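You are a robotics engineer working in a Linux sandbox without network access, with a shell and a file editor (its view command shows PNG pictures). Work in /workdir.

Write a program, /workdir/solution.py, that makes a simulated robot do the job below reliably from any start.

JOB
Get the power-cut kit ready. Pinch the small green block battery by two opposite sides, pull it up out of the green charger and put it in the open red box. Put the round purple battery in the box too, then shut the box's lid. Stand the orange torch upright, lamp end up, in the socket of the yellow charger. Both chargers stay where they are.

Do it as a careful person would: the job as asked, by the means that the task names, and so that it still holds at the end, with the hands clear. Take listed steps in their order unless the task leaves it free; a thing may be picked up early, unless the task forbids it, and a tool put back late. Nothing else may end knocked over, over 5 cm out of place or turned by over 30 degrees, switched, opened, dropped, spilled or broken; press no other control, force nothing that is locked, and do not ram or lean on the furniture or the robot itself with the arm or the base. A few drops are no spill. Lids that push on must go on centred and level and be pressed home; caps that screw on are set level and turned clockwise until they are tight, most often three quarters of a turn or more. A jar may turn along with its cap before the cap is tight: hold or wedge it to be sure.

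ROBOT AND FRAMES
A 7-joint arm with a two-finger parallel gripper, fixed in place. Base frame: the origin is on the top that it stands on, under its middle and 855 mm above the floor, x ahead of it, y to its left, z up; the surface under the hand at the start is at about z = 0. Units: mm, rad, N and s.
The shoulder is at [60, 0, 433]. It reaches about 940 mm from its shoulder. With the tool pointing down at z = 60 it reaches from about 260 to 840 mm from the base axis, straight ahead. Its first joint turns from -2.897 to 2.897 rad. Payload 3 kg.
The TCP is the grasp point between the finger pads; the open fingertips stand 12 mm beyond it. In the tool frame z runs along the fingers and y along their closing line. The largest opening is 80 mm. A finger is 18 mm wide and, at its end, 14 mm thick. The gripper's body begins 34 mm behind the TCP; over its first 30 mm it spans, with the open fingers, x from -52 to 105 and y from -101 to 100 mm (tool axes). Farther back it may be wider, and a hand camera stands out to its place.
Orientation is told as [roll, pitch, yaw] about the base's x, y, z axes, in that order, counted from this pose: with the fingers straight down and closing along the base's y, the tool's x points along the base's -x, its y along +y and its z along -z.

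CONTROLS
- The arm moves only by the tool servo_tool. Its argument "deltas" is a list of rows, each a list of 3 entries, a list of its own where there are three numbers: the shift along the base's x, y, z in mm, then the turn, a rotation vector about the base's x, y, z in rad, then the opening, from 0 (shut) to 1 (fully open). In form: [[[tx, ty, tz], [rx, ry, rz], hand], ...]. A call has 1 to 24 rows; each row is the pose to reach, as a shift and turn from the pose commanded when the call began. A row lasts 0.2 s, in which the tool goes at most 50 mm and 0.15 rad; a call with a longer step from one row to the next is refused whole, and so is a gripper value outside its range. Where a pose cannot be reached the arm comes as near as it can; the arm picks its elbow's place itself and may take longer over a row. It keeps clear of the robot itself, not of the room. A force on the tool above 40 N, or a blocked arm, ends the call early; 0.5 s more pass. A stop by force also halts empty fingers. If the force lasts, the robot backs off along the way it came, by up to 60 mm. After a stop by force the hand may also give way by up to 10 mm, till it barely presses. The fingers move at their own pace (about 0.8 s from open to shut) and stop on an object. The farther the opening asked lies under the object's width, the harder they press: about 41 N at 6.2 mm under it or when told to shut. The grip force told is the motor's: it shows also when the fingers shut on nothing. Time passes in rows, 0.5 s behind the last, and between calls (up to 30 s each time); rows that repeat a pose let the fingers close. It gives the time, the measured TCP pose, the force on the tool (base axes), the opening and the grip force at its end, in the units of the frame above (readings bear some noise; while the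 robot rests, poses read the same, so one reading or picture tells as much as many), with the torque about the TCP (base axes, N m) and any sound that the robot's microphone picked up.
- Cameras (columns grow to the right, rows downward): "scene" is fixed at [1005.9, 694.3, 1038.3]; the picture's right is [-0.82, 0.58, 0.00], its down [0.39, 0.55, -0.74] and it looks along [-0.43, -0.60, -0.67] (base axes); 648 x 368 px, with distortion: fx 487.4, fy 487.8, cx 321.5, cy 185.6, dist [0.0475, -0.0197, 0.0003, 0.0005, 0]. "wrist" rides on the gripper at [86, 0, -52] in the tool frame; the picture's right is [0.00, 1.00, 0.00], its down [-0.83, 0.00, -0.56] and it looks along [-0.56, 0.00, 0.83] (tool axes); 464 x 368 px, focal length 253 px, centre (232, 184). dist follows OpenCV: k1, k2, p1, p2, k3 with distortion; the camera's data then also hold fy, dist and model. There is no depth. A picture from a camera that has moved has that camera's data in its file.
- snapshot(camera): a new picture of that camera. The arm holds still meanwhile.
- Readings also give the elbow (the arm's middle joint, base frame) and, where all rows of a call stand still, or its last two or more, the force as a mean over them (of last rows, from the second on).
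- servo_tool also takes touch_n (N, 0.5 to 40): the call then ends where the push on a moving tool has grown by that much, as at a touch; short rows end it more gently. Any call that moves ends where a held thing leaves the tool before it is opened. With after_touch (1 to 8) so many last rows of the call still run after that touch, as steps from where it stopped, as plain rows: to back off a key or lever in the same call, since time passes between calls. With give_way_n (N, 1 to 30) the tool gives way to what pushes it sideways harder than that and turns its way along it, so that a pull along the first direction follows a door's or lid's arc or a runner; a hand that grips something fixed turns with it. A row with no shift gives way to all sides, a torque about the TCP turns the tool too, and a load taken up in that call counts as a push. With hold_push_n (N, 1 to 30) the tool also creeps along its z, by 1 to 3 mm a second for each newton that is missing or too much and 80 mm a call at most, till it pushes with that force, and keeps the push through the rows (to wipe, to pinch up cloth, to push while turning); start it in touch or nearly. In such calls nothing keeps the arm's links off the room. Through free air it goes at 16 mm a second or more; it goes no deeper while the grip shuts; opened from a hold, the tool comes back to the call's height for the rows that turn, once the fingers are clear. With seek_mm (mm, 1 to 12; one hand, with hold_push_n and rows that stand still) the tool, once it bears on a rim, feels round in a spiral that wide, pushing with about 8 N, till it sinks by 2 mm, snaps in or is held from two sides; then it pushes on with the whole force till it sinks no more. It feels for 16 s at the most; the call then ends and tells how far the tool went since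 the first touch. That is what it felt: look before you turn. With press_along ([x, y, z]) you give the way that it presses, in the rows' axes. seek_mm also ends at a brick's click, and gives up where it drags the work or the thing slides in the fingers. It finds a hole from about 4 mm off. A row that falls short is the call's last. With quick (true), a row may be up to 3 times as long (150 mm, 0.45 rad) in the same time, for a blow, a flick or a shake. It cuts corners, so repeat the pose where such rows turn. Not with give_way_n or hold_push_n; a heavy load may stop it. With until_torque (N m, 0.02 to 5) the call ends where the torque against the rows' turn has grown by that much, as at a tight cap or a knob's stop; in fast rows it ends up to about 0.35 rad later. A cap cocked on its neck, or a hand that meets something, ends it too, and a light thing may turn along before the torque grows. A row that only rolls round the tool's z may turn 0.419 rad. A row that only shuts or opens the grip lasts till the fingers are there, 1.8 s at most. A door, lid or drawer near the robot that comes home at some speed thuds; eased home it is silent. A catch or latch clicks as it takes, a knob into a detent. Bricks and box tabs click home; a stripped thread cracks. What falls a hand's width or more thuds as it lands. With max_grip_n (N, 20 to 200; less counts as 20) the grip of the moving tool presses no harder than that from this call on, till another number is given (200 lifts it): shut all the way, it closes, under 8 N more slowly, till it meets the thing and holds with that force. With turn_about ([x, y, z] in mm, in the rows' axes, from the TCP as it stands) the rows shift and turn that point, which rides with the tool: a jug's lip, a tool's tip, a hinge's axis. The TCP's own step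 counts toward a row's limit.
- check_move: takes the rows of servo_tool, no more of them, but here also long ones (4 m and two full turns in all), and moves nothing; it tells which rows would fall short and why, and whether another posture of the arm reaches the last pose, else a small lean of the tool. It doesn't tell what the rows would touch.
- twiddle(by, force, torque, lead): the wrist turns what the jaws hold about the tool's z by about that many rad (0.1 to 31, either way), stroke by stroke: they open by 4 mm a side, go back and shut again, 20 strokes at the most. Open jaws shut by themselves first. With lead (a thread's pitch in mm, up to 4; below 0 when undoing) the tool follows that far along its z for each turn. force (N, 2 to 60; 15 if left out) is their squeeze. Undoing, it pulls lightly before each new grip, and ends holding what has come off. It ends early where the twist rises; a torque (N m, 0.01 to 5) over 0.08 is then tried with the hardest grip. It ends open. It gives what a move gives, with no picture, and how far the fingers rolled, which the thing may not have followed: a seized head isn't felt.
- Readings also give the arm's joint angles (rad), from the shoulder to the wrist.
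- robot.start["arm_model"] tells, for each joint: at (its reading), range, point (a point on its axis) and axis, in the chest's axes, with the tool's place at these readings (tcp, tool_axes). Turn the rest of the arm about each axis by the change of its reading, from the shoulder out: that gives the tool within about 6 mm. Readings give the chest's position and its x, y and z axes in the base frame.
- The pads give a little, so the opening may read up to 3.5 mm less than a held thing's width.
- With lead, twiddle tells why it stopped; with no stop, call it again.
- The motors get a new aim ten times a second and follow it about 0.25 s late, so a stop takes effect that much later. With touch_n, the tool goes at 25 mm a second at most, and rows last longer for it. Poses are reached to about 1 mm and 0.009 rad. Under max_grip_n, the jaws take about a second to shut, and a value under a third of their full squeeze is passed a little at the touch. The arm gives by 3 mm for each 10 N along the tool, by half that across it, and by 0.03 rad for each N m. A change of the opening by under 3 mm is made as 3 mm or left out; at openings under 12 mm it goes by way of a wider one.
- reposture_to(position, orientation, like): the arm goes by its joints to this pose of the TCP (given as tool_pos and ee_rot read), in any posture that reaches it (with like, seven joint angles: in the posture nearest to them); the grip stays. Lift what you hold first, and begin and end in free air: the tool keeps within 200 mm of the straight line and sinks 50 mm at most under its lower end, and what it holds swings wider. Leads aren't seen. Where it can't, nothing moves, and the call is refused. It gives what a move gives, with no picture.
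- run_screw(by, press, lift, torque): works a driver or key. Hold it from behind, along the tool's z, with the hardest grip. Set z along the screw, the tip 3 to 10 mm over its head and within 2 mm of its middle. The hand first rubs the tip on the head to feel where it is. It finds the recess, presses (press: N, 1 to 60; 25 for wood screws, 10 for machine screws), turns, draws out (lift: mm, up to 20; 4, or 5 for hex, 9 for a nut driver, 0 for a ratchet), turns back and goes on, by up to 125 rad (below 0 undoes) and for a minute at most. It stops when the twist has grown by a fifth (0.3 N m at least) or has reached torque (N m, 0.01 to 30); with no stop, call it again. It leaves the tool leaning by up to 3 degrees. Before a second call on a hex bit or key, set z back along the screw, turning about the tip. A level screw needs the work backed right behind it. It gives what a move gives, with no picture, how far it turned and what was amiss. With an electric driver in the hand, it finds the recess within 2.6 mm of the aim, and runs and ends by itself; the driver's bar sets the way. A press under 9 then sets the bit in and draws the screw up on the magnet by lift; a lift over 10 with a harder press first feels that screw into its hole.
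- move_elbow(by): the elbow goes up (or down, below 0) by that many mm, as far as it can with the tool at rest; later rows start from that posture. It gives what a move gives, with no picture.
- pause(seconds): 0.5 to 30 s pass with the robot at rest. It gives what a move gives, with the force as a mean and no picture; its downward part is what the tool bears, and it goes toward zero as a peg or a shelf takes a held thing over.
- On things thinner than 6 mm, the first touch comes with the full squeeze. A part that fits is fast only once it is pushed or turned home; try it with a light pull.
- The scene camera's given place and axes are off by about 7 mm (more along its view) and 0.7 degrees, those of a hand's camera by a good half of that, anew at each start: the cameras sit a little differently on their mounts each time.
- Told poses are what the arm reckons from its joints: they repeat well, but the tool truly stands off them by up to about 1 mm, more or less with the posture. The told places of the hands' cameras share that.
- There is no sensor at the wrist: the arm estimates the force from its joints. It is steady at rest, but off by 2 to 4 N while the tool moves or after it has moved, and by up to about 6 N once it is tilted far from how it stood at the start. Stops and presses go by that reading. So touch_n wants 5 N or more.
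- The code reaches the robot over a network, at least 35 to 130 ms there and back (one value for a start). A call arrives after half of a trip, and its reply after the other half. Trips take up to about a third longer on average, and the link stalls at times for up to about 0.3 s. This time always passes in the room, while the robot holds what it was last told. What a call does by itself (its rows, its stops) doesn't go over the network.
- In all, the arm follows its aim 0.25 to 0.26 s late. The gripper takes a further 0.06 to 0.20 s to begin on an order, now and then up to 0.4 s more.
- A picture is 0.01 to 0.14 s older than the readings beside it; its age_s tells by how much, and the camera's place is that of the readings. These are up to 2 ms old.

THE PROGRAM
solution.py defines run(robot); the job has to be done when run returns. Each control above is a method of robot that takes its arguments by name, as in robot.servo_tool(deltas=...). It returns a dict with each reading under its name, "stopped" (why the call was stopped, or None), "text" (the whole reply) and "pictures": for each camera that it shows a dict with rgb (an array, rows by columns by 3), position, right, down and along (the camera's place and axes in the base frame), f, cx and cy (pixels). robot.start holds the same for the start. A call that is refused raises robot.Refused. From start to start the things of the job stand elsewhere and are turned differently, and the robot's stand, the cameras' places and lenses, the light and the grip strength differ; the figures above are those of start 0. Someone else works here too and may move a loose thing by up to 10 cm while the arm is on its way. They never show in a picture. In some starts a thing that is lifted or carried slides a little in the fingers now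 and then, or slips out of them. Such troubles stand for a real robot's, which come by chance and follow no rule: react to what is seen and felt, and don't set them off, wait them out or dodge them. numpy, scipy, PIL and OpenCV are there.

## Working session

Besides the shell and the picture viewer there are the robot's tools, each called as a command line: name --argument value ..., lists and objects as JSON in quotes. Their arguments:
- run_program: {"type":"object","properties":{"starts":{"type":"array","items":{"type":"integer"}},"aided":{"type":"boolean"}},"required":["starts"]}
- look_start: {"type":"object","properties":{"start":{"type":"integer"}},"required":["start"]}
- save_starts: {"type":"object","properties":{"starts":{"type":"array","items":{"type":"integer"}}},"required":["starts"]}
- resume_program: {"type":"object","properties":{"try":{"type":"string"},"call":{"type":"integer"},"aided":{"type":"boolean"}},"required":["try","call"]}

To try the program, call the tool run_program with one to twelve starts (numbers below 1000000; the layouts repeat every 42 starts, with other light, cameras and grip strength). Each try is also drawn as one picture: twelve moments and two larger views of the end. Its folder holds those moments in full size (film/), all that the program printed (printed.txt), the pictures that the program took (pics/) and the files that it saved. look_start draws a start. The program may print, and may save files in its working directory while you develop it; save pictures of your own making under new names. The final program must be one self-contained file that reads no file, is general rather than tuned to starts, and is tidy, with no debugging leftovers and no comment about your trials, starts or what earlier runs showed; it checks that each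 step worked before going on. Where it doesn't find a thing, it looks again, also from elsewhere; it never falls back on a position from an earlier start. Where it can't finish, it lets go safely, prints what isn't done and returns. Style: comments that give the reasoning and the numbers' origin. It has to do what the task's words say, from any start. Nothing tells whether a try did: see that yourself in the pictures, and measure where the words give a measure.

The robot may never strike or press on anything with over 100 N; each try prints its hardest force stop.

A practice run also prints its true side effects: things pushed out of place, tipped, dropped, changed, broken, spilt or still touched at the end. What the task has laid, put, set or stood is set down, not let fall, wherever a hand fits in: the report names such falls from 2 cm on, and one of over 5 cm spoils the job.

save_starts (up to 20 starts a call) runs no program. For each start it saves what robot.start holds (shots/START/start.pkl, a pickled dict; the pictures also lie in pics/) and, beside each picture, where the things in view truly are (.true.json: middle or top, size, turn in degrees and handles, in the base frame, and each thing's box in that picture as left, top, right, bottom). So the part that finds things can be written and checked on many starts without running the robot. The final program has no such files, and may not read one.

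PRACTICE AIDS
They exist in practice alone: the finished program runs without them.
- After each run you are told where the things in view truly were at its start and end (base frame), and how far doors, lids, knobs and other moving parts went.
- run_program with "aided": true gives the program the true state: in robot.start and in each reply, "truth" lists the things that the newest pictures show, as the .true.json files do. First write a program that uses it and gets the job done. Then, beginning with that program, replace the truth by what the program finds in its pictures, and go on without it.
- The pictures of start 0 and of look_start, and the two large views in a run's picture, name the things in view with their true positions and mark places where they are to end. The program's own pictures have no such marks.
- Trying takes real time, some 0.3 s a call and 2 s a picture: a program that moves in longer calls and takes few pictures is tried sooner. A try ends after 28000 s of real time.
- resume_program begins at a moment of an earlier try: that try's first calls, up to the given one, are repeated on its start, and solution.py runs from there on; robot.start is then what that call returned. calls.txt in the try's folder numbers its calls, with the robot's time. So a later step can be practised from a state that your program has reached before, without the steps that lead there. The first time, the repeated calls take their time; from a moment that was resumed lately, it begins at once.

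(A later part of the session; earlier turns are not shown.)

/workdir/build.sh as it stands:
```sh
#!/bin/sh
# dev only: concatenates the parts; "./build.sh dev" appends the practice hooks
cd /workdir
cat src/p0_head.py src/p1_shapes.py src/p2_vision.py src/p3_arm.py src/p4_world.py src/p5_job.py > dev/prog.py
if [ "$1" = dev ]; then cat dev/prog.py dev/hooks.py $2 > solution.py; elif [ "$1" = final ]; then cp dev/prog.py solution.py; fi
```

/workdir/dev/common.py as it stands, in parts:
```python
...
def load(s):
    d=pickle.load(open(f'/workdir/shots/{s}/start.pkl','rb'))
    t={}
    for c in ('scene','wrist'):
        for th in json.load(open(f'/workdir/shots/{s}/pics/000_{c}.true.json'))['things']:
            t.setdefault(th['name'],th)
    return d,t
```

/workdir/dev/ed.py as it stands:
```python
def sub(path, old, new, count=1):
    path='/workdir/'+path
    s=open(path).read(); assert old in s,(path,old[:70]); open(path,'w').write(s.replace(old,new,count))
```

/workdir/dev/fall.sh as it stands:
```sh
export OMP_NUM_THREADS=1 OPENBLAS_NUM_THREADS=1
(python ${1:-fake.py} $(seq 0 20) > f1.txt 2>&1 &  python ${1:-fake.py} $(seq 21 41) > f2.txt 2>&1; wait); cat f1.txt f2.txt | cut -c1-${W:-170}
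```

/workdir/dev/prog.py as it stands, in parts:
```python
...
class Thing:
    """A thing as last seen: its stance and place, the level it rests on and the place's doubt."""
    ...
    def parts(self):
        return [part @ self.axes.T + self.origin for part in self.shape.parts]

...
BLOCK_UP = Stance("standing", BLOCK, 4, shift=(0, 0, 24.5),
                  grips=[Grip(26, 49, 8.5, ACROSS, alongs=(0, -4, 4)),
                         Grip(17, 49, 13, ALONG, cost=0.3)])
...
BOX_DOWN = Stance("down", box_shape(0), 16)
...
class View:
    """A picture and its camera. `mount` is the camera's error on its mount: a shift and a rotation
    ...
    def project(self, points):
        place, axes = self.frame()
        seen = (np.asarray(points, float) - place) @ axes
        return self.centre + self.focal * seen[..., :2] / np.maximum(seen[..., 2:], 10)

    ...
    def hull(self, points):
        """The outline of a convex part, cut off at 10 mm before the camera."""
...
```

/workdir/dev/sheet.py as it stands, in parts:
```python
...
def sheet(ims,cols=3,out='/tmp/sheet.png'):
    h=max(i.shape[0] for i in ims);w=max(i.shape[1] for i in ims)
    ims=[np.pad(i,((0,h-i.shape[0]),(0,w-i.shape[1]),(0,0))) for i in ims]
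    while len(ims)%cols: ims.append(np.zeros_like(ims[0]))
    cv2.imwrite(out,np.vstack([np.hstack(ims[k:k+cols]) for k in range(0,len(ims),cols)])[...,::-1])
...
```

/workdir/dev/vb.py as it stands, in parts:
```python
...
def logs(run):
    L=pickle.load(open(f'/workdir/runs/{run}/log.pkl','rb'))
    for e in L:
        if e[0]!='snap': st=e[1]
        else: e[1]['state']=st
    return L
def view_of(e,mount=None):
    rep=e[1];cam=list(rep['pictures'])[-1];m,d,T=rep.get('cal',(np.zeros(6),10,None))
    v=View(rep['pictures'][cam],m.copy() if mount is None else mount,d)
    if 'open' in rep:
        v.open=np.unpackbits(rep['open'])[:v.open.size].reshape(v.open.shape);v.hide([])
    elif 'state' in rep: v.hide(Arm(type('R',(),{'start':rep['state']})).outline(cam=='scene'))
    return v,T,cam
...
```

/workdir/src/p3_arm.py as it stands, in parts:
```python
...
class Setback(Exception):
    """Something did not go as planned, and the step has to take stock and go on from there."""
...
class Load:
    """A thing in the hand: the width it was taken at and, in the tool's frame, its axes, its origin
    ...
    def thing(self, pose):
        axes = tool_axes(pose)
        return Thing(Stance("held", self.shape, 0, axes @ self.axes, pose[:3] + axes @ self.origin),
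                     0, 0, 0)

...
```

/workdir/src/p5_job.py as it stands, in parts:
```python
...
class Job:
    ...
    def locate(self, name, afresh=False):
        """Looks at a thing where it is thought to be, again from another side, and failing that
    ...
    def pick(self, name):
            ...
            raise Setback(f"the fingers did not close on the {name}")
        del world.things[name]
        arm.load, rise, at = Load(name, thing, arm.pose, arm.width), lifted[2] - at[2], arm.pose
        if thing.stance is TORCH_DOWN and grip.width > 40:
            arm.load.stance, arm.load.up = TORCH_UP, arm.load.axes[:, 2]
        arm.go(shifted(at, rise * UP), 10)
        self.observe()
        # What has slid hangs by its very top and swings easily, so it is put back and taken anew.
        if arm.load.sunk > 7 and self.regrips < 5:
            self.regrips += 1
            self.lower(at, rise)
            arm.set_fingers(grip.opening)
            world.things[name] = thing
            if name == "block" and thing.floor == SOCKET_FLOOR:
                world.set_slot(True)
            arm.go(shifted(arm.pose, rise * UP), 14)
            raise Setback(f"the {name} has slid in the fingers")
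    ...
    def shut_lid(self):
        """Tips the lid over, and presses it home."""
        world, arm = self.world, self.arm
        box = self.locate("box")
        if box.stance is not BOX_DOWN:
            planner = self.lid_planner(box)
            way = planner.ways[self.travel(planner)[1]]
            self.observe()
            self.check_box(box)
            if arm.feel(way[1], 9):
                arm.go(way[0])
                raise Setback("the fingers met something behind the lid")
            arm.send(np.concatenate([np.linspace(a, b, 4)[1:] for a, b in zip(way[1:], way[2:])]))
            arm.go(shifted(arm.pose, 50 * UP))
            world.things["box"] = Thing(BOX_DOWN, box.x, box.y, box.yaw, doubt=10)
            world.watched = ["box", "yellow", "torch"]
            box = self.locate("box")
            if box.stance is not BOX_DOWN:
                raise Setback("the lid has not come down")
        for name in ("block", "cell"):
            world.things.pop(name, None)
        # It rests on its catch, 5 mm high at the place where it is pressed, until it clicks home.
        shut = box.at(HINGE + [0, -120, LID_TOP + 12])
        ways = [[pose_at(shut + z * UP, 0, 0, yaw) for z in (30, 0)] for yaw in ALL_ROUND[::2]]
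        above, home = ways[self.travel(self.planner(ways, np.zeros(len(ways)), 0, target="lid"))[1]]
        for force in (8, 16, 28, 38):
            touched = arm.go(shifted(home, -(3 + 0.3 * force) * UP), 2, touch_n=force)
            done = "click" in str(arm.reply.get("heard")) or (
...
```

```bash
cd /workdir && rm -rf src_v3 && cp -r src src_v3 && cd dev && python - <<'E'
from ed import sub
sub('src/p5_job.py','''            world.things["box"] = Thing(BOX_DOWN, box.x, box.y, box.yaw, doubt=10)
            world.watched = ["box", "yellow", "torch"]
            box = self.locate("box")
            if box.stance is not BOX_DOWN:
                raise Setback("the lid has not come down")
        for name''','''            world.things["box"] = Thing(BOX_DOWN, box.x, box.y, box.yaw, doubt=10)
            box = self.locate("box")
            if box.stance is not BOX_DOWN:
                raise Setback("the lid has not come down")
        for name''')
sub('src/p5_job.py','''        box = self.locate("box")
        if box.stance is not BOX_DOWN:
            planner''','''        world.watched = ["box", "yellow", "torch"]
        box = self.locate("box")
        if box.stance is not BOX_DOWN:
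            planner''')
sub('src/p5_job.py','arm.load.sunk > 7 and','arm.load.sunk > 10 and')
E
cd .. && ./build.sh dev && cd dev && (sh fall.sh > fall.out 2>&1 &) ; sleep 2; echo started
```

```text
started
```

run_program --starts '[1,3,12,14,16,17]' --aided true

```text
start 1: the program ran to its end; ended at 180 s after 117 calls; force stops 0; side effects: none; picture: runs/013_start1/film.png
truly, at the start (base frame, mm): charged spare battery middle [550.0, -170.0, 38.0], turned -180.0 degrees; lunch box middle [490.0, 54.0, 22.0], turned 42.0 degrees; torch battery middle [769.0, 32.0, 16.0], turned -58.0 degrees; second lunch box lid middle [414.0, 136.0, 110.0], turned to 105.0 degrees (shut 0.0, open 105.0); orange torch middle [684.0, 172.0, 86.0], turned 149.0 degrees; torch charger cradle top [790.0, -170.0, 13.0], turned -180.0 degrees; spares cabinet bulbs drawer middle [520.0, -243.0, 375.0], slid to 0.0 (shut 0.0, open 120.0); spares cabinet plugs drawer middle [520.0, -243.0, 443.0], slid to 0.0 (shut 0.0, open 120.0); spares cabinet tape drawer middle [407.0, -243.0, 375.0], slid to 0.0 (shut 0.0, open 120.0); spares cabinet hooks drawer middle [407.0, -243.0, 443.0], slid to 0.0 (shut 0.0, open 120.0); spares cabinet knobs drawer middle [407.0, -243.0, 511.0], slid to -0.0 (shut 0.0, open 120.0); spares cabinet washers drawer middle [294.0, -243.0, 375.0], slid to 0.0 (shut 0.0, open 120.0); spares cabinet found keys drawer middle [294.0, -243.0, 443.0], slid to 0.0 (shut 0.0, open 120.0); spares cabinet pen cells drawer middle [520.0, -243.0, 579.0], slid to 0.0 (shut 0.0, open 120.0); spares cabinet torch cells drawer middle [407.0, -243.0, 579.0], slid to 0.0 (shut 0.0, open 120.0); spares cabinet valve caps drawer middle [294.0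, -243.0, 511.0], slid to 0.0 (shut 0.0, open 120.0)
truly, at the end (base frame, mm): lunch box middle [490.0, 54.0, 22.0], turned 43.0 degrees; second lunch box lid middle [492.0, 52.0, 67.0], turned to -0.0 degrees (shut 0.0, open 105.0); orange torch middle [791.0, -171.0, 99.0], turned 59.0 degrees; torch charger cradle top [790.0, -170.0, 13.0], turned -180.0 degrees; spares cabinet bulbs drawer middle [520.0, -243.0, 375.0], slid to 0.0 (shut 0.0, open 120.0); spares cabinet tape drawer middle [407.0, -243.0, 375.0], slid to 0.0 (shut 0.0, open 120.0); spares cabinet plugs drawer middle [520.0, -243.0, 443.0], slid to 0.0 (shut 0.0, open 120.0); battery charger middle [550.0, -153.0, 17.0], turned -180.0 degrees; spares cabinet hooks drawer middle [407.0, -243.0, 443.0], slid to 0.0 (shut 0.0, open 120.0); spares cabinet glides drawer middle [520.0, -243.0, 511.0], slid to 0.0 (shut 0.0, open 120.0); spares cabinet washers drawer middle [294.0, -243.0, 375.0], slid to 0.0 (shut 0.0, open 120.0); spares cabinet knobs drawer middle [407.0, -243.0, 511.0], slid to -0.0 (shut 0.0, open 120.0); spares cabinet found keys drawer middle [294.0, -243.0, 443.0], slid to 0.0 (shut 0.0, open 120.0); battery charger plug middle [470.0, -338.0, 125.0], turned -180.0 degrees; torch charger middle [790.0, -153.0, 17.0], turned -180.0 degrees; battery charger cord middle [498.0, -282.0, 22.0]
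truly, parts that move: second lunch box lid turns from 0 (shut) to 105 (open) degrees: 105 at the start, -0 to 105 on the way, -0 at the end; spares cabinet bulbs drawer slides from 0 (shut) to 120 (open) mm: 0 at the start, 0 to 0 on the way, 0 at the end; spares cabinet plugs drawer slides from 0 (shut) to 120 (open) mm: 0 at the start, 0 to 0 on the way, 0 at the end; spares cabinet tape drawer slides from 0 (shut) to 120 (open) mm: 0 at the start, 0 to 0 on the way, 0 at the end; spares cabinet hooks drawer slides from 0 (shut) to 120 (open) mm: 0 at the start, 0 to 0 on the way, 0 at the end; spares cabinet knobs drawer slides from 0 (shut) to 120 (open) mm: -0 at the start, -0 to -0 on the way, -0 at the end; spares cabinet washers drawer slides from 0 (shut) to 120 (open) mm: 0 at the start, 0 to 0 on the way, 0 at the end; spares cabinet found keys drawer slides from 0 (shut) to 120 (open) mm: 0 at the start, 0 to 0 on the way, 0 at the end
the round battery in the box: the cell lies elsewhere than planned
Done.
cpu 17

start 3: the program ran to its end; ended at 174 s after 115 calls; force stops 0; side effects: none; picture: runs/013_start3/film.png
truly, at the start (base frame, mm): charged spare battery middle [600.0, -170.0, 38.0], turned -180.0 degrees; lunch box middle [535.0, 83.0, 22.0], turned -5.0 degrees; torch battery middle [737.0, 17.0, 16.0], turned 89.0 degrees; second lunch box lid middle [545.0, 194.0, 110.0], turned to 105.0 degrees (shut 0.0, open 105.0); orange torch middle [915.0, -42.0, 86.0], turned 18.0 degrees; torch charger cradle top [840.0, -170.0, 13.0], turned -180.0 degrees; spares cabinet bulbs drawer middle [570.0, -243.0, 375.0], slid to 0.0 (shut 0.0, open 120.0); spares cabinet plugs drawer middle [570.0, -243.0, 443.0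], slid to 0.0 (shut 0.0, open 120.0); spares cabinet glides drawer middle [570.0, -243.0, 511.0], slid to 0.0 (shut 0.0, open 120.0); spares cabinet tape drawer middle [457.0, -243.0, 375.0], slid to 0.0 (shut 0.0, open 120.0); spares cabinet hooks drawer middle [457.0, -243.0, 443.0], slid to 0.0 (shut 0.0, open 120.0); spares cabinet pen cells drawer middle [570.0, -243.0, 579.0], slid to 0.0 (shut 0.0, open 120.0); battery charger middle [600.0, -153.0, 17.0], turned -180.0 degrees; spares cabinet knobs drawer middle [457.0, -243.0, 511.0], slid to -0.0 (shut 0.0, open 120.0); torch charger middle [840.0, -153.0, 17.0], turned -180.0 degrees; torch charger plug middle [760.0, -338.0, 125.0], turned -180.0 degrees
truly, at the end (base frame, mm): lunch box middle [535.0, 83.0, 22.0], turned -5.0 degrees; second lunch box lid middle [535.0, 81.0, 67.0], turned to -0.0 degrees (shut 0.0, open 105.0); orange torch middle [840.0, -170.0, 99.0], turned -13.0 degrees; torch charger cradle top [840.0, -170.0, 13.0], turned 180.0 degrees; spares cabinet bulbs drawer middle [570.0, -243.0, 375.0], slid to 0.0 (shut 0.0, open 120.0); spares cabinet tape drawer middle [457.0, -243.0, 375.0], slid to 0.0 (shut 0.0, open 120.0); spares cabinet plugs drawer middle [570.0, -243.0, 443.0], slid to 0.0 (shut 0.0, open 120.0); battery charger middle [600.0, -153.0, 17.0], turned -180.0 degrees; spares cabinet hooks drawer middle [457.0, -243.0, 443.0], slid to 0.0 (shut 0.0, open 120.0); spares cabinet glides drawer middle [570.0, -243.0, 511.0], slid to 0.0 (shut 0.0, open 120.0); spares cabinet washers drawer middle [344.0, -243.0, 375.0], slid to 0.0 (shut 0.0, open 120.0); spares cabinet knobs drawer middle [457.0, -243.0, 511.0], slid to -0.0 (shut 0.0, open 120.0); spares cabinet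 found keys drawer middle [344.0, -243.0, 443.0], slid to 0.0 (shut 0.0, open 120.0); spares cabinet pen cells drawer middle [570.0, -243.0, 579.0], slid to 0.0 (shut 0.0, open 120.0); battery charger plug middle [520.0, -338.0, 125.0], turned -180.0 degrees; battery charger cord middle [548.0, -282.0, 22.0]
truly, parts that move: second lunch box lid turns from 0 (shut) to 105 (open) degrees: 105 at the start, -0 to 105 on the way, -0 at the end; spares cabinet bulbs drawer slides from 0 (shut) to 120 (open) mm: 0 at the start, 0 to 0 on the way, 0 at the end; spares cabinet plugs drawer slides from 0 (shut) to 120 (open) mm: 0 at the start, 0 to 0 on the way, 0 at the end; spares cabinet glides drawer slides from 0 (shut) to 120 (open) mm: 0 at the start, 0 to 0 on the way, 0 at the end; spares cabinet tape drawer slides from 0 (shut) to 120 (open) mm: 0 at the start, 0 to 0 on the way, 0 at the end; spares cabinet hooks drawer slides from 0 (shut) to 120 (open) mm: 0 at the start, 0 to 0 on the way, 0 at the end; spares cabinet pen cells drawer slides from 0 (shut) to 120 (open) mm: 0 at the start, 0 to 0 on the way, 0 at the end; spares cabinet knobs drawer slides from 0 (shut) to 120 (open) mm: -0 at the start, -0 to -0 on the way, -0 at the end
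Done.
cpu 17

start 12: the program ran to its end; ended at 239 s after 151 calls; force stops 0; side effects: none; picture: runs/013_start12/film.png
truly, at the start (base frame, mm): charged spare battery middle [600.0, -170.0, 38.0], turned 180.0 degrees; lunch box middle [519.0, 125.0, 22.0], turned -161.0 degrees; torch battery middle [742.0, -127.0, 16.0], turned -9.0 degrees; second lunch box lid middle [556.0, 19.0, 110.0], turned to 105.0 degrees (shut 0.0, open 105.0); orange torch middle [880.0, 25.0, 86.0], turned 95.0 degrees; torch charger cradle top [840.0, -170.0, 13.0], turned 180.0 degrees; spares cabinet tape drawer middle [456.0, -243.0, 375.0], slid to 0.0 (shut 0.0, open 120.0); spares cabinet bulbs drawer middle [569.0, -243.0, 375.0], slid to 0.0 (shut 0.0, open 120.0); spares cabinet plugs drawer middle [569.0, -243.0, 443.0], slid to 0.0 (shut 0.0, open 120.0); spares cabinet washers drawer middle [343.0, -243.0, 375.0], slid to 0.0 (shut 0.0, open 120.0); spares cabinet glides drawer middle [569.0, -243.0, 511.0], slid to 0.0 (shut 0.0, open 120.0); spares cabinet valve caps drawer middle [343.0, -243.0, 511.0], slid to 0.0 (shut 0.0, open 120.0); spares cabinet torch cells drawer middle [456.0, -243.0, 579.0], slid to 0.0 (shut 0.0, open 120.0); spares cabinet flat cells drawer middle [343.0, -243.0, 579.0], slid to 0.0 (shut 0.0, open 120.0); spares cabinet odd bits drawer middle [230.0, -243.0, 375.0], slid to 0.0 (shut 0.0, open 120.0); spares cabinet to mend drawer middle [230.0, -243.0, 443.0], slid to 0.0 (shut 0.0, open 120.0)
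truly, at the end (base frame, mm): lunch box middle [520.0, 125.0, 22.0], turned -161.0 degrees; second lunch box lid middle [519.0, 127.0, 67.0], turned to -0.0 degrees (shut 0.0, open 105.0); orange torch middle [842.0, -171.0, 99.0], turned 63.0 degrees; torch charger cradle top [841.0, -170.0, 13.0], turned -179.0 degrees; spares cabinet tape drawer middle [456.0, -243.0, 375.0], slid to 0.0 (shut 0.0, open 120.0); spares cabinet plugs drawer middle [569.0, -243.0, 443.0], slid to 0.0 (shut 0.0, open 120.0); battery charger middle [600.0, -153.0, 17.0], turned 180.0 degrees; spares cabinet hooks drawer middle [456.0, -243.0, 443.0], slid to 0.0 (shut 0.0, open 120.0); spares cabinet washers drawer middle [343.0, -243.0, 375.0], slid to 0.0 (shut 0.0, open 120.0); spares cabinet glides drawer middle [569.0, -243.0, 511.0], slid to 0.0 (shut 0.0, open 120.0); spares cabinet knobs drawer middle [456.0, -243.0, 511.0], slid to -0.0 (shut 0.0, open 120.0); spares cabinet pen cells drawer middle [569.0, -243.0, 579.0], slid to 0.0 (shut 0.0, open 120.0); spares cabinet torch cells drawer middle [456.0, -243.0, 579.0], slid to 0.0 (shut 0.0, open 120.0)
truly, parts that move: second lunch box lid turns from 0 (shut) to 105 (open) degrees: 105 at the start, -0 to 105 on the way, -0 at the end; spares cabinet tape drawer slides from 0 (shut) to 120 (open) mm: 0 at the start, 0 to 0 on the way, 0 at the end; spares cabinet bulbs drawer slides from 0 (shut) to 120 (open) mm: 0 at the start, 0 to 0 on the way, 0 at the end; spares cabinet plugs drawer slides from 0 (shut) to 120 (open) mm: 0 at the start, 0 to 0 on the way, 0 at the end; spares cabinet washers drawer slides from 0 (shut) to 120 (open) mm: 0 at the start, 0 to 0 on the way, 0 at the end; spares cabinet glides drawer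 slides from 0 (shut) to 120 (open) mm: 0 at the start, 0 to 0 on the way, 0 at the end; spares cabinet valve caps drawer slides from 0 (shut) to 120 (open) mm: 0 at the start, 0 to 0 on the way, 0 at the end; spares cabinet torch cells drawer slides from 0 (shut) to 120 (open) mm: 0 at the start, 0 to 0 on the way, 0 at the end
the round battery in the box: the cell has slipped out of the fingers
the torch in its charger: the torch has slid in the fingers
Done.
cpu 34

start 14: the program ran to its end; ended at 226 s after 131 calls; force stops 1, the hardest at 40 N; side effects: none; picture: runs/013_start14/film.png
truly, at the start (base frame, mm): charged spare battery middle [550.0, -220.0, 38.0], turned 180.0 degrees; lunch box middle [471.0, 56.0, 22.0], turned -72.0 degrees; torch battery middle [739.0, -38.0, 16.0], turned -42.0 degrees; second lunch box lid middle [577.0, 91.0, 110.0], turned to 105.0 degrees (shut 0.0, open 105.0); orange torch middle [652.0, 56.0, 86.0], turned -46.0 degrees; torch charger cradle top [790.0, -220.0, 13.0], turned 180.0 degrees; spares cabinet bulbs drawer middle [519.0, -293.0, 375.0], slid to 0.0 (shut 0.0, open 120.0); spares cabinet plugs drawer middle [519.0, -293.0, 443.0], slid to 0.0 (shut 0.0, open 120.0); spares cabinet tape drawer middle [406.0, -293.0, 375.0], slid to 0.0 (shut 0.0, open 120.0); spares cabinet hooks drawer middle [406.0, -293.0, 443.0], slid to 0.0 (shut 0.0, open 120.0); spares cabinet washers drawer middle [293.0, -293.0, 375.0], slid to 0.0 (shut 0.0, open 120.0)
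truly, at the end (base frame, mm): lunch box middle [471.0, 56.0, 22.0], turned -72.0 degrees; second lunch box lid middle [468.0, 55.0, 67.0], turned to -0.0 degrees (shut 0.0, open 105.0); orange torch middle [792.0, -220.0, 99.0], turned -151.0 degrees; torch charger cradle top [790.0, -220.0, 13.0], turned -180.0 degrees; spares cabinet bulbs drawer middle [519.0, -293.0, 375.0], slid to 0.0 (shut 0.0, open 120.0); spares cabinet tape drawer middle [406.0, -293.0, 375.0], slid to 0.0 (shut 0.0, open 120.0); battery charger middle [550.0, -203.0, 17.0], turned 180.0 degrees; spares cabinet plugs drawer middle [519.0, -293.0, 443.0], slid to 0.0 (shut 0.0, open 120.0); spares cabinet hooks drawer middle [406.0, -293.0, 443.0], slid to 0.0 (shut 0.0, open 120.0); spares cabinet washers drawer middle [293.0, -293.0, 375.0], slid to 0.0 (shut 0.0, open 120.0)
truly, parts that move: second lunch box lid turns from 0 (shut) to 105 (open) degrees: 105 at the start, -0 to 105 on the way, -0 at the end; spares cabinet bulbs drawer slides from 0 (shut) to 120 (open) mm: 0 at the start, 0 to 0 on the way, 0 at the end; spares cabinet plugs drawer slides from 0 (shut) to 120 (open) mm: 0 at the start, 0 to 0 on the way, 0 at the end; spares cabinet tape drawer slides from 0 (shut) to 120 (open) mm: 0 at the start, 0 to 0 on the way, 0 at the end; spares cabinet hooks drawer slides from 0 (shut) to 120 (open) mm: 0 at the start, 0 to 0 on the way, 0 at the end; spares cabinet washers drawer slides from 0 (shut) to 120 (open) mm: 0 at the start, 0 to 0 on the way, 0 at the end; spares cabinet odd bits drawer slides from 0 (shut) to 120 (open) mm: 0 at the start, 0 to 0 on the way, 0 at the end
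the round battery in the box: the cell lies elsewhere than planned
Done.
cpu 22

start 16: the program ran to its end; ended at 258 s after 154 calls; force stops 1, the hardest at 40 N; side effects: none; picture: runs/013_start16/film.png
truly, at the start (base frame, mm): charged spare battery middle [600.0, -220.0, 38.0], turned 180.0 degrees; lunch box middle [473.0, -51.0, 22.0], turned -176.0 degrees; torch battery middle [710.0, -107.0, 16.0], turned -140.0 degrees; second lunch box lid middle [480.0, -163.0, 110.0], turned to 105.0 degrees (shut 0.0, open 105.0); orange torch middle [781.0, 84.0, 86.0], turned -107.0 degrees; torch charger cradle top [840.0, -220.0, 13.0], turned 180.0 degrees
truly, at the end (base frame, mm): lunch box middle [471.0, -13.0, 22.0], turned -176.0 degrees; second lunch box lid middle [471.0, -11.0, 67.0], turned to -0.0 degrees (shut 0.0, open 105.0); orange torch middle [840.0, -221.0, 99.0], turned 148.0 degrees; torch charger cradle top [840.0, -220.0, 13.0], turned 180.0 degrees; spares cabinet tape drawer middle [456.0, -293.0, 375.0], slid to 0.0 (shut 0.0, open 120.0); spares cabinet hooks drawer middle [456.0, -293.0, 443.0], slid to 0.0 (shut 0.0, open 120.0); spares cabinet washers drawer middle [343.0, -293.0, 375.0], slid to 0.0 (shut 0.0, open 120.0); battery charger middle [600.0, -203.0, 17.0], turned 180.0 degrees; spares cabinet found keys drawer middle [343.0, -293.0, 443.0], slid to 0.0 (shut 0.0, open 120.0); spares cabinet knobs drawer middle [456.0, -293.0, 511.0], slid to -0.0 (shut 0.0, open 120.0); spares cabinet glides drawer middle [569.0, -293.0, 511.0], slid to 0.0 (shut 0.0, open 120.0); spares cabinet valve caps drawer middle [343.0, -293.0, 511.0], slid to 0.0 (shut 0.0, open 120.0); spares cabinet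 odd bits drawer middle [230.0, -293.0, 375.0], slid to 0.0 (shut 0.0, open 120.0); spares cabinet pen cells drawer middle [569.0, -293.0, 579.0], slid to 0.0 (shut 0.0, open 120.0); battery charger cord middle [548.0, -332.0, 22.0]; spares cabinet to mend drawer middle [230.0, -293.0, 443.0], slid to 0.0 (shut 0.0, open 120.0)
truly, parts that move: second lunch box lid turns from 0 (shut) to 105 (open) degrees: 105 at the start, -0 to 105 on the way, -0 at the end; spares cabinet bulbs drawer slides from 0 (shut) to 120 (open) mm: 0 at the start, 0 to 0 on the way, 0 at the end; spares cabinet plugs drawer slides from 0 (shut) to 120 (open) mm: 0 at the start, 0 to 0 on the way, 0 at the end; spares cabinet tape drawer slides from 0 (shut) to 120 (open) mm: 0 at the start, 0 to 0 on the way, 0 at the end; spares cabinet glides drawer slides from 0 (shut) to 120 (open) mm: 0 at the start, 0 to 0 on the way, 0 at the end; spares cabinet hooks drawer slides from 0 (shut) to 120 (open) mm: 0 at the start, 0 to 0 on the way, 0 at the end; spares cabinet knobs drawer slides from 0 (shut) to 120 (open) mm: -0 at the start, -0 to -0 on the way, -0 at the end; spares cabinet pen cells drawer slides from 0 (shut) to 120 (open) mm: 0 at the start, 0 to 0 on the way, 0 at the end
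the block battery in the box: the arm finds no free way
the block battery in the box: the arm finds no free way
Done.
cpu 41

start 17: the program ran to its end; ended at 839 s after 698 calls; force stops 1, the hardest at 40 N; side effects: none; picture: runs/013_start17/film.png
truly, at the start (base frame, mm): charged spare battery middle [550.0, -220.0, 38.0], turned 180.0 degrees; lunch box middle [404.0, 10.0, 22.0], turned -14.0 degrees; torch battery middle [644.0, -128.0, 16.0], turned -142.0 degrees; second lunch box lid middle [430.0, 119.0, 110.0], turned to 105.0 degrees (shut 0.0, open 105.0); orange torch middle [825.0, 9.0, 86.0], turned 145.0 degrees; torch charger cradle top [790.0, -220.0, 13.0], turned 180.0 degrees; spares cabinet tape drawer middle [406.0, -293.0, 375.0], slid to 0.0 (shut 0.0, open 120.0); spares cabinet hooks drawer middle [406.0, -293.0, 443.0], slid to 0.0 (shut 0.0, open 120.0); spares cabinet bulbs drawer middle [519.0, -293.0, 375.0], slid to 0.0 (shut 0.0, open 120.0); spares cabinet plugs drawer middle [519.0, -293.0, 443.0], slid to 0.0 (shut 0.0, open 120.0); spares cabinet washers drawer middle [293.0, -293.0, 375.0], slid to 0.0 (shut 0.0, open 120.0)
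truly, at the end (base frame, mm): lunch box middle [404.0, 10.0, 22.0], turned -14.0 degrees; second lunch box lid middle [403.0, 7.0, 67.0], turned to -0.0 degrees (shut 0.0, open 105.0); orange torch middle [1112.0, -112.0, -141.0], turned -65.0 degrees; torch charger cradle top [790.0, -220.0, 13.0], turned 180.0 degrees; spares cabinet bulbs drawer middle [519.0, -293.0, 375.0], slid to 0.0 (shut 0.0, open 120.0); spares cabinet plugs drawer middle [519.0, -293.0, 443.0], slid to 0.0 (shut 0.0, open 120.0); spares cabinet tape drawer middle [406.0, -293.0, 375.0], slid to 0.0 (shut 0.0, open 120.0); battery charger middle [550.0, -203.0, 17.0], turned -180.0 degrees; spares cabinet glides drawer middle [519.0, -293.0, 511.0], slid to 0.0 (shut 0.0, open 120.0); torch charger plug middle [710.0, -388.0, 125.0], turned 180.0 degrees; spares cabinet hooks drawer middle [406.0, -293.0, 443.0], slid to 0.0 (shut 0.0, open 120.0); battery charger plug middle [470.0, -388.0, 125.0], turned 180.0 degrees; torch charger middle [790.0, -203.0, 17.0], turned 180.0 degrees; battery charger cord middle [498.0, -332.0, 22.0]; torch charger cord middle [737.0, -335.0, 22.0]; spares cabinet knobs drawer middle [406.0, -293.0, 511.0], slid to -0.0 (shut 0.0, open 120.0)
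truly, parts that move: second lunch box lid turns from 0 (shut) to 105 (open) degrees: 105 at the start, -0 to 105 on the way, -0 at the end; spares cabinet tape drawer slides from 0 (shut) to 120 (open) mm: 0 at the start, 0 to 0 on the way, 0 at the end; spares cabinet hooks drawer slides from 0 (shut) to 120 (open) mm: 0 at the start, 0 to 0 on the way, 0 at the end; spares cabinet bulbs drawer slides from 0 (shut) to 120 (open) mm: 0 at the start, 0 to 0 on the way, 0 at the end; spares cabinet plugs drawer slides from 0 (shut) to 120 (open) mm: 0 at the start, 0 to 0 on the way, 0 at the end; spares cabinet washers drawer slides from 0 (shut) to 120 (open) mm: 0 at the start, 0 to 0 on the way, 0 at the end; spares cabinet glides drawer slides from 0 (shut) to 120 (open) mm: 0 at the start, 0 to 0 on the way, 0 at the end; spares cabinet knobs drawer slides from 0 (shut) to 120 (open) mm: -0 at the start, -0 to -0 on the way, -0 at the end
the block battery in the box: the block has slid in the fingers
the block battery in the box: the block has slid in the fingers
the block battery in the box: the block has slid in the fingers
the block battery in the box: the block has slid in the fingers
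the block battery in the box: the block has slid in the fingers
the torch in its charger: the torch has slipped out of the fingers
the torch in its charger: the torch is nowhere to be seen
the torch in its charger: the torch is nowhere to be seen
the torch in its charger: the torch is nowhere to be seen
the torch in its charger: the torch is nowhere to be seen
the torch in its charger: the torch is nowhere to be seen
the torch in its charger: the torch is nowhere to be seen
the torch in its charger: the torch is nowhere to be seen
the torch in its charger: the torch is nowhere to be seen
the torch in its charger: the torch is nowhere to be seen
the torch in its charger: the torch is nowhere to be seen
the torch in its charger: the torch is nowhere to be seen
the torch in its charger: the torch is nowhere to be seen
the torch in its charger: the torch is nowhere to be seen
the torch in its charger: the torch is nowhere to be seen
the torch in its charger: the torch is nowhere to be seen
the torch in its charger: the torch is nowhere to be seen
the torch in its charger: the torch is nowhere to be seen
the torch in its charger: the torch is nowhere to be seen
the torch in its charger: the torch is nowhere to be seen
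Not done: the torch in its charger, the hand clear
cpu 117
```

```bash
cd /workdir && grep -n "load sunk\|TRUE\|^the \|BELIE" runs/013_start17/trace.txt | head -40 | cut -c1-200; echo; n=$(grep -n "slipped out" runs/013_start17/trace.txt | head -1 | cut -d: -f1); sed -n "$((n-22)),$((n+6))p" runs/013_start17/trace.txt | cut -c1-210; cat dev/fall.out
```

```text
40:        load sunk 12.0 axis [ 0. -0.  1.] centre [ 550.4 -219.1   75.2] true (550.0, -220.0, 87.0, np.float64(6.283185307179586), 0)
46:the block battery in the box: the block has slid in the fingers
55:        load sunk 12.0 axis [ 0. -0.  1.] centre [ 551.  -219.    75.5] true (551.0, -220.0, 87.0, np.float64(6.283185307179586), 0)
61:the block battery in the box: the block has slid in the fingers
70:        load sunk 15.0 axis [-0.  0.  1.] centre [ 550.4 -219.1   72.8] true (551.0, -221.0, 88.0, np.float64(0.0), 0)
76:the block battery in the box: the block has slid in the fingers
85:        load sunk 15.0 axis [-0.  0.  1.] centre [ 550.  -218.8   72.4] true (550.0, -220.0, 87.0, np.float64(6.283185307179586), 0)
92:the block battery in the box: the block has slid in the fingers
101:        load sunk 15.0 axis [0. 0. 1.] centre [ 550.6 -219.5   72.5] true (551.0, -221.0, 88.0, np.float64(0.0), 0)
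107:the block battery in the box: the block has slid in the fingers
116:        load sunk 15.0 axis [-0.  0.  1.] centre [ 550.2 -218.8   72.4] true (551.0, -220.0, 87.0, np.float64(0.0), 0)
120:      TRUE block now [337.  15.  97.] tilt 0 (was [ 551. -220.   87.])
122:        load sunk 0.0 axis [-0.001  0.005  1.   ] centre [337.6  14.2  96.5] true (337.0, 15.0, 97.0, np.float64(3.961897402027128), 0)
146:      TRUE cell now [435. -14.  68.] tilt 1 (was [ 644. -128.   46.])
186:        load sunk 29.5 axis [0.011 0.019 1.   ] centre [825.8   9.6  87.3] true (825.0, 8.0, 86.0, 0, 1)
191:the torch in its charger: the torch has slipped out of the fingers
192:      TRUE torch now [1025. -202.  -63.] tilt 173 (was [825.   8.  86.])
194:      TRUE torch now [1042. -185.  -50.] tilt 159 (was [1025. -202.  -63.])
197:      TRUE torch now [1112. -112. -141.] tilt 87 (was [1042. -185.  -50.])
224:the torch in its charger: the torch is nowhere to be seen
253:the torch in its charger: the torch is nowhere to be seen
281:the torch in its charger: the torch is nowhere to be seen
310:the torch in its charger: the torch is nowhere to be seen
339:the torch in its charger: the torch is nowhere to be seen
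368:the torch in its charger: the torch is nowhere to be seen
397:the torch in its charger: the torch is nowhere to be seen
426:the torch in its charger: the torch is nowhere to be seen
455:the torch in its charger: the torch is nowhere to be seen
484:the torch in its charger: the torch is nowhere to be seen
513:the torch in its charger: the torch is nowhere to be seen
542:the torch in its charger: the torch is nowhere to be seen
571:the torch in its charger: the torch is nowhere to be seen
600:the torch in its charger: the torch is nowhere to be seen
629:the torch in its charger: the torch is nowhere to be seen
658:the torch in its charger: the torch is nowhere to be seen
687:the torch in its charger: the torch is nowhere to be seen
716:the torch in its charger: the torch is nowhere to be seen
745:the torch in its charger: the torch is nowhere to be seen

   [146] t229 [393 -37 117] [ 0.  -0.  -2.1] q[ 0.1  0.3 -0.   2.8  0.8  0.   1.4] w0.0 F[1. 1. 1.]  
   [147] t233 [393 -36  92] [ 0.    0.   -2.09] q[-0.1  0.4  0.1  2.8  0.8 -0.1  1.4] w0.0 F[-0.  3.  4.]  the row's line, as far along as the tool got 
   [148] t235 [392 -36  86] [ 0.    0.   -2.09] q[-0.1  0.5  0.2  2.8  0.8 -0.1  1.4] w0.0 F[1. 3. 3.] ); the commanded pose is now the measured one {'heard': 'click'}
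   [149] t236 [393 -37 117] [ 0.    0.   -2.09] q[ 0.1  0.3 -0.   2.8  0.8  0.   1.4] w0.0 F[0. 4. 1.]  
   [150] t240 [ 736 -158  150] [-0.01  0.25 -2.1 ] q[-0.1  0.8 -0.2  1.6  0.6  0.7  1.4] w0.0 F[0. 2. 0.]  
   [151] scene: box(-0.8,-0.1,1) d11 down; yellow(3.4,-1.4,-0) d11; torch(3.7,0.7,0) d11
   [152] wrist: yellow(1.2,1.3,0) d3
   [153] t242 [ 736 -158  151] [-0.01  0.25 -2.1 ] q[-0.1  0.8 -0.2  1.6  0.6  0.7  1.4] w80.0 F[-0.  2.  1.]  
   [154] t245 [829  17 228] [ 0.01 -0.15 -1.57] q[ 0.2  1.  -0.3  1.1  0.1  1.1  1.6] w80.0 F[ 1.  1. -0.]  
   [155] t246 [829  17 202] [-0.   -0.15 -1.56] q[ 0.2  1.  -0.3  1.1  0.1  1.1  1.6] w80.0 F[-0.  2.  1.]  
   [156] scene: box(-0.0,0.8,1) d11 down; torch(3.7,0.2,0) d22
   [157] wrist: torch(0.9,1.3,0) d3
   [158] t247 [826  18 203] [-0.   -0.15 -1.57] q[ 0.2  1.  -0.3  1.1  0.1  1.   1.6] w80.0 F[0. 2. 1.]  
   [159] t251 [826  11 152] [ 0.   -0.15 -1.58] q[ 0.2  1.1 -0.3  1.1  0.1  1.   1.6] w80.0 F[1. 2. 2.]  
   [160] t253 [826  10 152] [ 0.   -0.16 -1.58] q[ 0.2  1.1 -0.3  1.1  0.1  1.   1.6] w52.0 F[1. 1. 1.]  
   [161] t255 [826  11 183] [ 0.   -0.16 -1.57] q[ 0.2  1.  -0.3  1.1  0.1  1.   1.6] w51.0 F[2. 3. 1.]  
   [162] scene: box(-0.0,0.8,1) d11 down
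        load sunk 29.5 axis [0.011 0.019 1.   ] centre [825.8   9.6  87.3] true (825.0, 8.0, 86.0, 0, 1)
   [163] wrist: 
   [164] t257 [812 -63 221] [ 0.   -0.16 -1.58] q[ 0.2  0.9 -0.3  1.3  0.1  1.   1.5] w50.8 F[ 1.  2. -1.]  
   [165] t259 [ 766 -175  239] [ 0.01 -0.14 -1.83] q[ 0.1  0.8 -0.4  1.4  0.2  0.9  1.5] w50.8 F[ 2.  2. -2.]  
   [166] t261 [ 790 -219  233] [ 0.01 -0.14 -1.84] q[-0.   0.9 -0.4  1.2  0.2  1.   1.5] w31.5 F[2. 2. 0.] l; the commanded pose is now the measured one 
the torch in its charger: the torch has slipped out of the fingers
      TRUE torch now [1025. -202.  -63.] tilt 173 (was [825.   8.  86.])
   [167] scene: box(-0.2,0.9,1) d11 down; yellow(3.4,-1.1,-0) d11
      TRUE torch now [1042. -185.  -50.] tilt 159 (was [1025. -202.  -63.])
   [168] wrist: yellow(1.0,1.8,0) d3
   [169] t264 [791 -92 314] [ 0.   -0.1  -1.57] q[ 0.1  0.7 -0.3  1.3  0.1  1.1  1.4] w0.0 F[1. 2. 0.]  {'heard': 'thud'}
      TRUE torch now [1112. -112. -141.] tilt 87 (was [1042. -185.  -50.])
0 OK  159s 119c 46p sw4 dev12 cpu11   
1 OK  151s 113c 46p sw2 dev7 cpu12   
2 OK  158s 114c 46p sw3 dev9 cpu12   
3 OK  148s 109c 46p sw2 dev5 cpu11   
4 OK  185s 124c 46p sw5 dev13 cpu12   
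5 OK  184s 119c 46p sw2 dev11 cpu17   
6 OK  164s 119c 46p sw1 dev2 cpu14   
7 OK  161s 115c 46p sw3 dev7 cpu12   
8 BAD 222s 204c 110p sw3 dev14 cpu58 [('unreached', 53)] ['draw[-0. -1.]'] NOWAY | box is nowhere to be seen | lid shut, torch in its charger, hand clear
9 OK  155s 114c 46p sw2 dev11 cpu21   
10 OK  179s 123c 46p sw1 dev4 cpu13   
11 OK  154s 110c 46p sw1 dev5 cpu13   
12 OK  176s 119c 46p sw5 dev12 cpu24   
13 OK  169s 120c 46p sw2 dev1 cpu14   
14 OK  169s 114c 46p sw2 dev5 cpu15   
15 OK  161s 117c 46p sw4 dev13 cpu12   
16 OK  165s 118c 46p sw2 dev17 cpu13   
17 OK  149s 108c 46p sw1 dev5 cpu14   
18 OK  169s 116c 46p sw3 dev9 cpu19   
19 OK  149s 109c 46p sw1 dev5 cpu12   
20 OK  172s 118c 46p sw4 dev8 cpu17   
21 OK  159s 111c 46p sw0 dev0 cpu12   
22 OK  193s 126c 46p sw4 dev2 cpu14   
23 OK  167s 113c 46p sw3 dev22 cpu12   
24 OK  159s 115c 46p sw3 dev10 cpu13   
25 OK  147s 108c 46p sw0 dev0 cpu11   
26 OK  188s 137c 54p sw6 dev13 cpu15  ['aside:torch'] NOWAY
27 OK  149s 110c 46p sw2 dev12 cpu11   
28 OK  154s 113c 46p sw1 dev1 cpu17   
29 OK  206s 141c 54p sw2 dev3 cpu22  ['aside:torch'] NOWAY
30 OK  206s 142c 56p sw3 dev15 cpu25  ['aside:cell'] NOWAY
31 OK  166s 119c 46p sw6 dev14 cpu40   
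32 OK  254s 182c 74p sw4 dev9 cpu21 [('unreached', 81)] ['aside:torch', 'aside:torch'] NOWAY | NOWAY
33 OK  209s 143c 54p sw5 dev12 cpu34  ['aside:torch'] NOWAY
34 OK  155s 111c 46p sw1 dev5 cpu12   
35 BAD 145s 130c 66p sw3 dev8 cpu30  ['draw[-0. -1.]', 'draw[-0. -1.]', 'draw[-0. -1.]', 'draw[-0. -1.]', 'draw[-0. -1.]', 'draw[-0. -1.]', 'draw[-0. -1.]', 'draw[-0. -1.
36 OK  170s 117c 46p sw3 dev11 cpu15   
37 OK  179s 131c 54p sw0 dev0 cpu22  ['aside:torch'] NOWAY
38 OK  190s 125c 46p sw7 dev15 cpu43 [('unreached', 79)]  
39 OK  190s 136c 54p sw4 dev17 cpu23  ['aside:torch'] NOWAY
40 OK  149s 108c 46p sw1 dev1 cpu12   
41 OK  150s 109c 46p sw2 dev7 cpu13   
```

View /workdir/runs/013_start17/film.png

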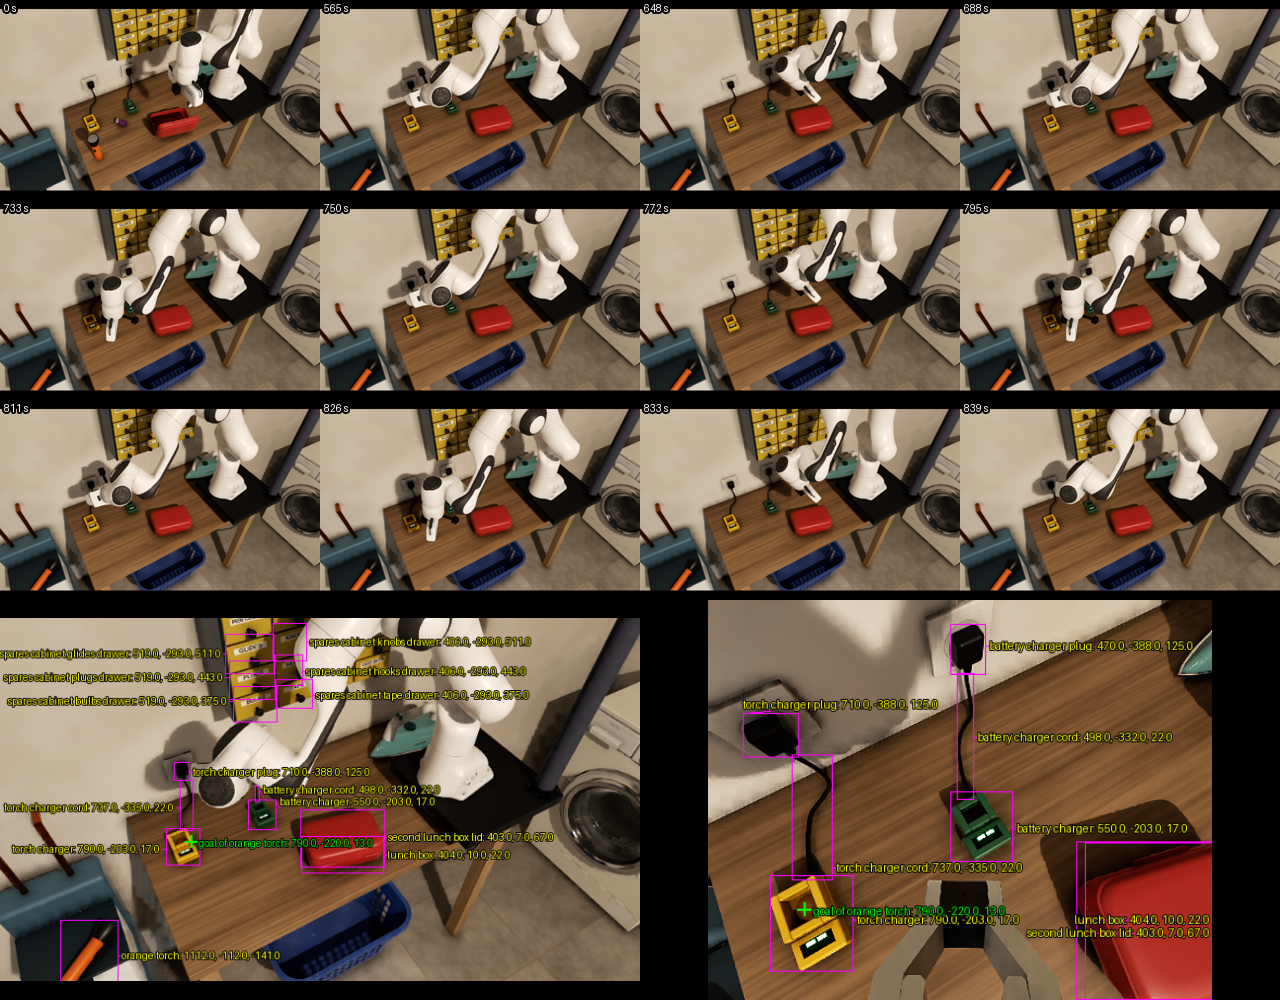

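```bash
cd /workdir && sed -n 30,42p runs/013_start17/trace.txt | cut -c1-180; cat dev/t_load.py; cat dev/sheet.py
```

```text
   [21] t29 [ 563 -165  169] [-0.    0.59  1.28] q[ 0.3  0.5 -0.5  2.2 -0.6  0.6 -0.9] w43.9 F[3. 2. 2.]  
   [22]S t30 [ 564 -165  169] [-0.    0.59  1.28] q[ 0.5  0.6 -0.7  2.2 -0.4  0.6 -1.1] w43.9 F[4. 1. 1.]  
   [23] t32 [ 550 -200   87] [-0.    0.5   1.58] q[ 0.3  0.8 -0.6  2.3 -0.5  0.1 -1.2] w43.9 F[2. 1. 2.]  
   [24] scene: box(-0.2,0.9,1) d11; yellow(3.5,-1.0,-0) d11; torch(3.6,0.8,0) d11; cell(1.8,-0.0,1) d11; green(1.8,-0.8,0) d12
   [25] wrist: green(0.7,1.0,0) d2
   [26] t33 [ 551 -200   88] [0.   0.5  1.56] q[ 0.3  0.8 -0.6  2.3 -0.5  0.2 -1.2] w43.9 F[ 2. -0.  1.]  
   [27] t37 [ 550 -219   52] [0.   0.5  1.57] q[ 0.3  0.9 -0.6  2.2 -0.5  0.1 -1.2] w43.9 F[4. 2. 1.]  
   [28] t38 [ 550 -219   52] [0.   0.5  1.57] q[ 0.3  0.9 -0.6  2.2 -0.5  0.1 -1.2] w26.0 F[3. 2. 1.]  
   [29] t40 [ 550 -219  102] [0.   0.5  1.57] q[ 0.3  0.7 -0.6  2.3 -0.5  0.2 -1.3] w26.0 F[ 2.  1. -0.]  
   [30] scene: box(-0.3,0.9,1) d11; yellow(3.4,-1.0,-0) d11; torch(3.2,0.7,0) d11; cell(1.8,-0.3,1) d11
        load sunk 12.0 axis [ 0. -0.  1.] centre [ 550.4 -219.1   75.2] true (550.0, -220.0, 87.0, np.float64(6.283185307179586), 0)
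   [31] wrist: cell(0.7,2.3,-1) d18
   [32] t41 [ 550 -219  102] [0.   0.5  1.57] q[ 0.3  0.7 -0.6  2.3 -0.5  0.2 -1.3] w26.0 F[ 2.  1. -0.]  
from vb import *
for run in sys.argv[1:]:
    out=[]
    for n,e in enumerate(logs(run)):
        if 'load' not in e[1]: continue
        name,taken,up,pose,m=e[1]['load'];v,T,cam=view_of(e);v=View(e[1]['pictures']['wrist'],m,2);v.hide(Arm(type('R',(),{'start':e[1]['state']})).outline(False))
        ld=Load(name,Thing(TORCH_UP if name=='torch' else BLOCK_UP,0,0,0),pose,50);ld.taken=taken;ld.up=taken[0][:,2]
        ld.measure(v,pose);t=ld.thing(pose);c=t.origin+86*t.axes[:,2]*(name=='torch')
        out.append(f'{n}{name[0]} s{ld.sunk:.0f} e{np.round(c-T[name][:3]).astype(int)} t{np.degrees(np.arccos(t.axes[2,2])):.0f}/{T[name][4]}')
    print(run,'; '.join(out))
"""python sheet.py RUN n1 n2 ... -> /tmp/sheet.png of snapshots with these call numbers"""
import sys,pickle,numpy as np,cv2
def pics(run):
    L=pickle.load(open(f'/workdir/runs/{run}/log.pkl','rb'))
    return {n:e[1] for n,e in enumerate(L) if e[0] in('snap','start')},L
def sheet(ims,cols=3,out='/tmp/sheet.png'):
    h=max(i.shape[0] for i in ims);w=max(i.shape[1] for i in ims)
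    ims=[np.pad(i,((0,h-i.shape[0]),(0,w-i.shape[1]),(0,0))) for i in ims]
    while len(ims)%cols: ims.append(np.zeros_like(ims[0]))
    cv2.imwrite(out,np.vstack([np.hstack(ims[k:k+cols]) for k in range(0,len(ims),cols)])[...,::-1])
if __name__=='__main__':
    P,_=pics(sys.argv[1]);ims=[]
    for n in map(int,sys.argv[2:]):
        im=np.ascontiguousarray(list(P[n]['pictures'].values())[-1]['rgb']).copy();cv2.putText(im,str(n),(4,16),0,.6,(255,255,0),2);ims.append(im)
    sheet(ims,min(3,len(ims)))
```

```bash
cd /workdir/dev && cat > t_blk.py <<'E'
# sheet of block-in-hand pictures with the un-sunk outline
from vb import *
from sheet import sheet
import glob,os
ims=[]
for run in sys.argv[1:]:
    k=0
    for n,e in enumerate(logs(run)):
        if 'load' not in e[1] or e[1]['load'][0]!='block': continue
        name,taken,up,pose,m=e[1]['load'];v,T,cam=view_of(e);v=View(e[1]['pictures']['wrist'],m,2)
        ld=Load(name,Thing(BLOCK_UP,0,0,0),pose,50);ld.taken=taken;ld.axes,ld.origin=taken
        t=ld.thing(pose);im=v.rgb.copy();im=(255*(im/255.)**.6).astype(np.uint8)
        im=cv2.resize(im,None,fx=2,fy=2)
        cv2.polylines(im,[np.round(v.hull(t.parts()[0])*2+.5).astype(np.int32)],True,(255,255,0))
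        c=(v.project(t.origin)*2).astype(int)
        y0=min(max(c[1]-120,0),736-240)
        im=im[y0:y0+240,c[0]-100:c[0]+100].copy()
        cv2.putText(im,f"{run[1:3]}/{run[9:]}:{n} s{t.origin[2]-T['block'][2]:.0f} p{pose[4]:.1f}",(2,12),0,.4,(0,255,255),1);ims.append(im);k+=1
        if k>=2: break
sheet(ims,7)
E
python t_blk.py 013_start17 013_start1 013_start3 013_start12 013_start14 013_start16 012_start4 012_start6 012_start9 012_start10 012_start11 012_start13 012_start1 012_start3
```

```text
(no output)
```

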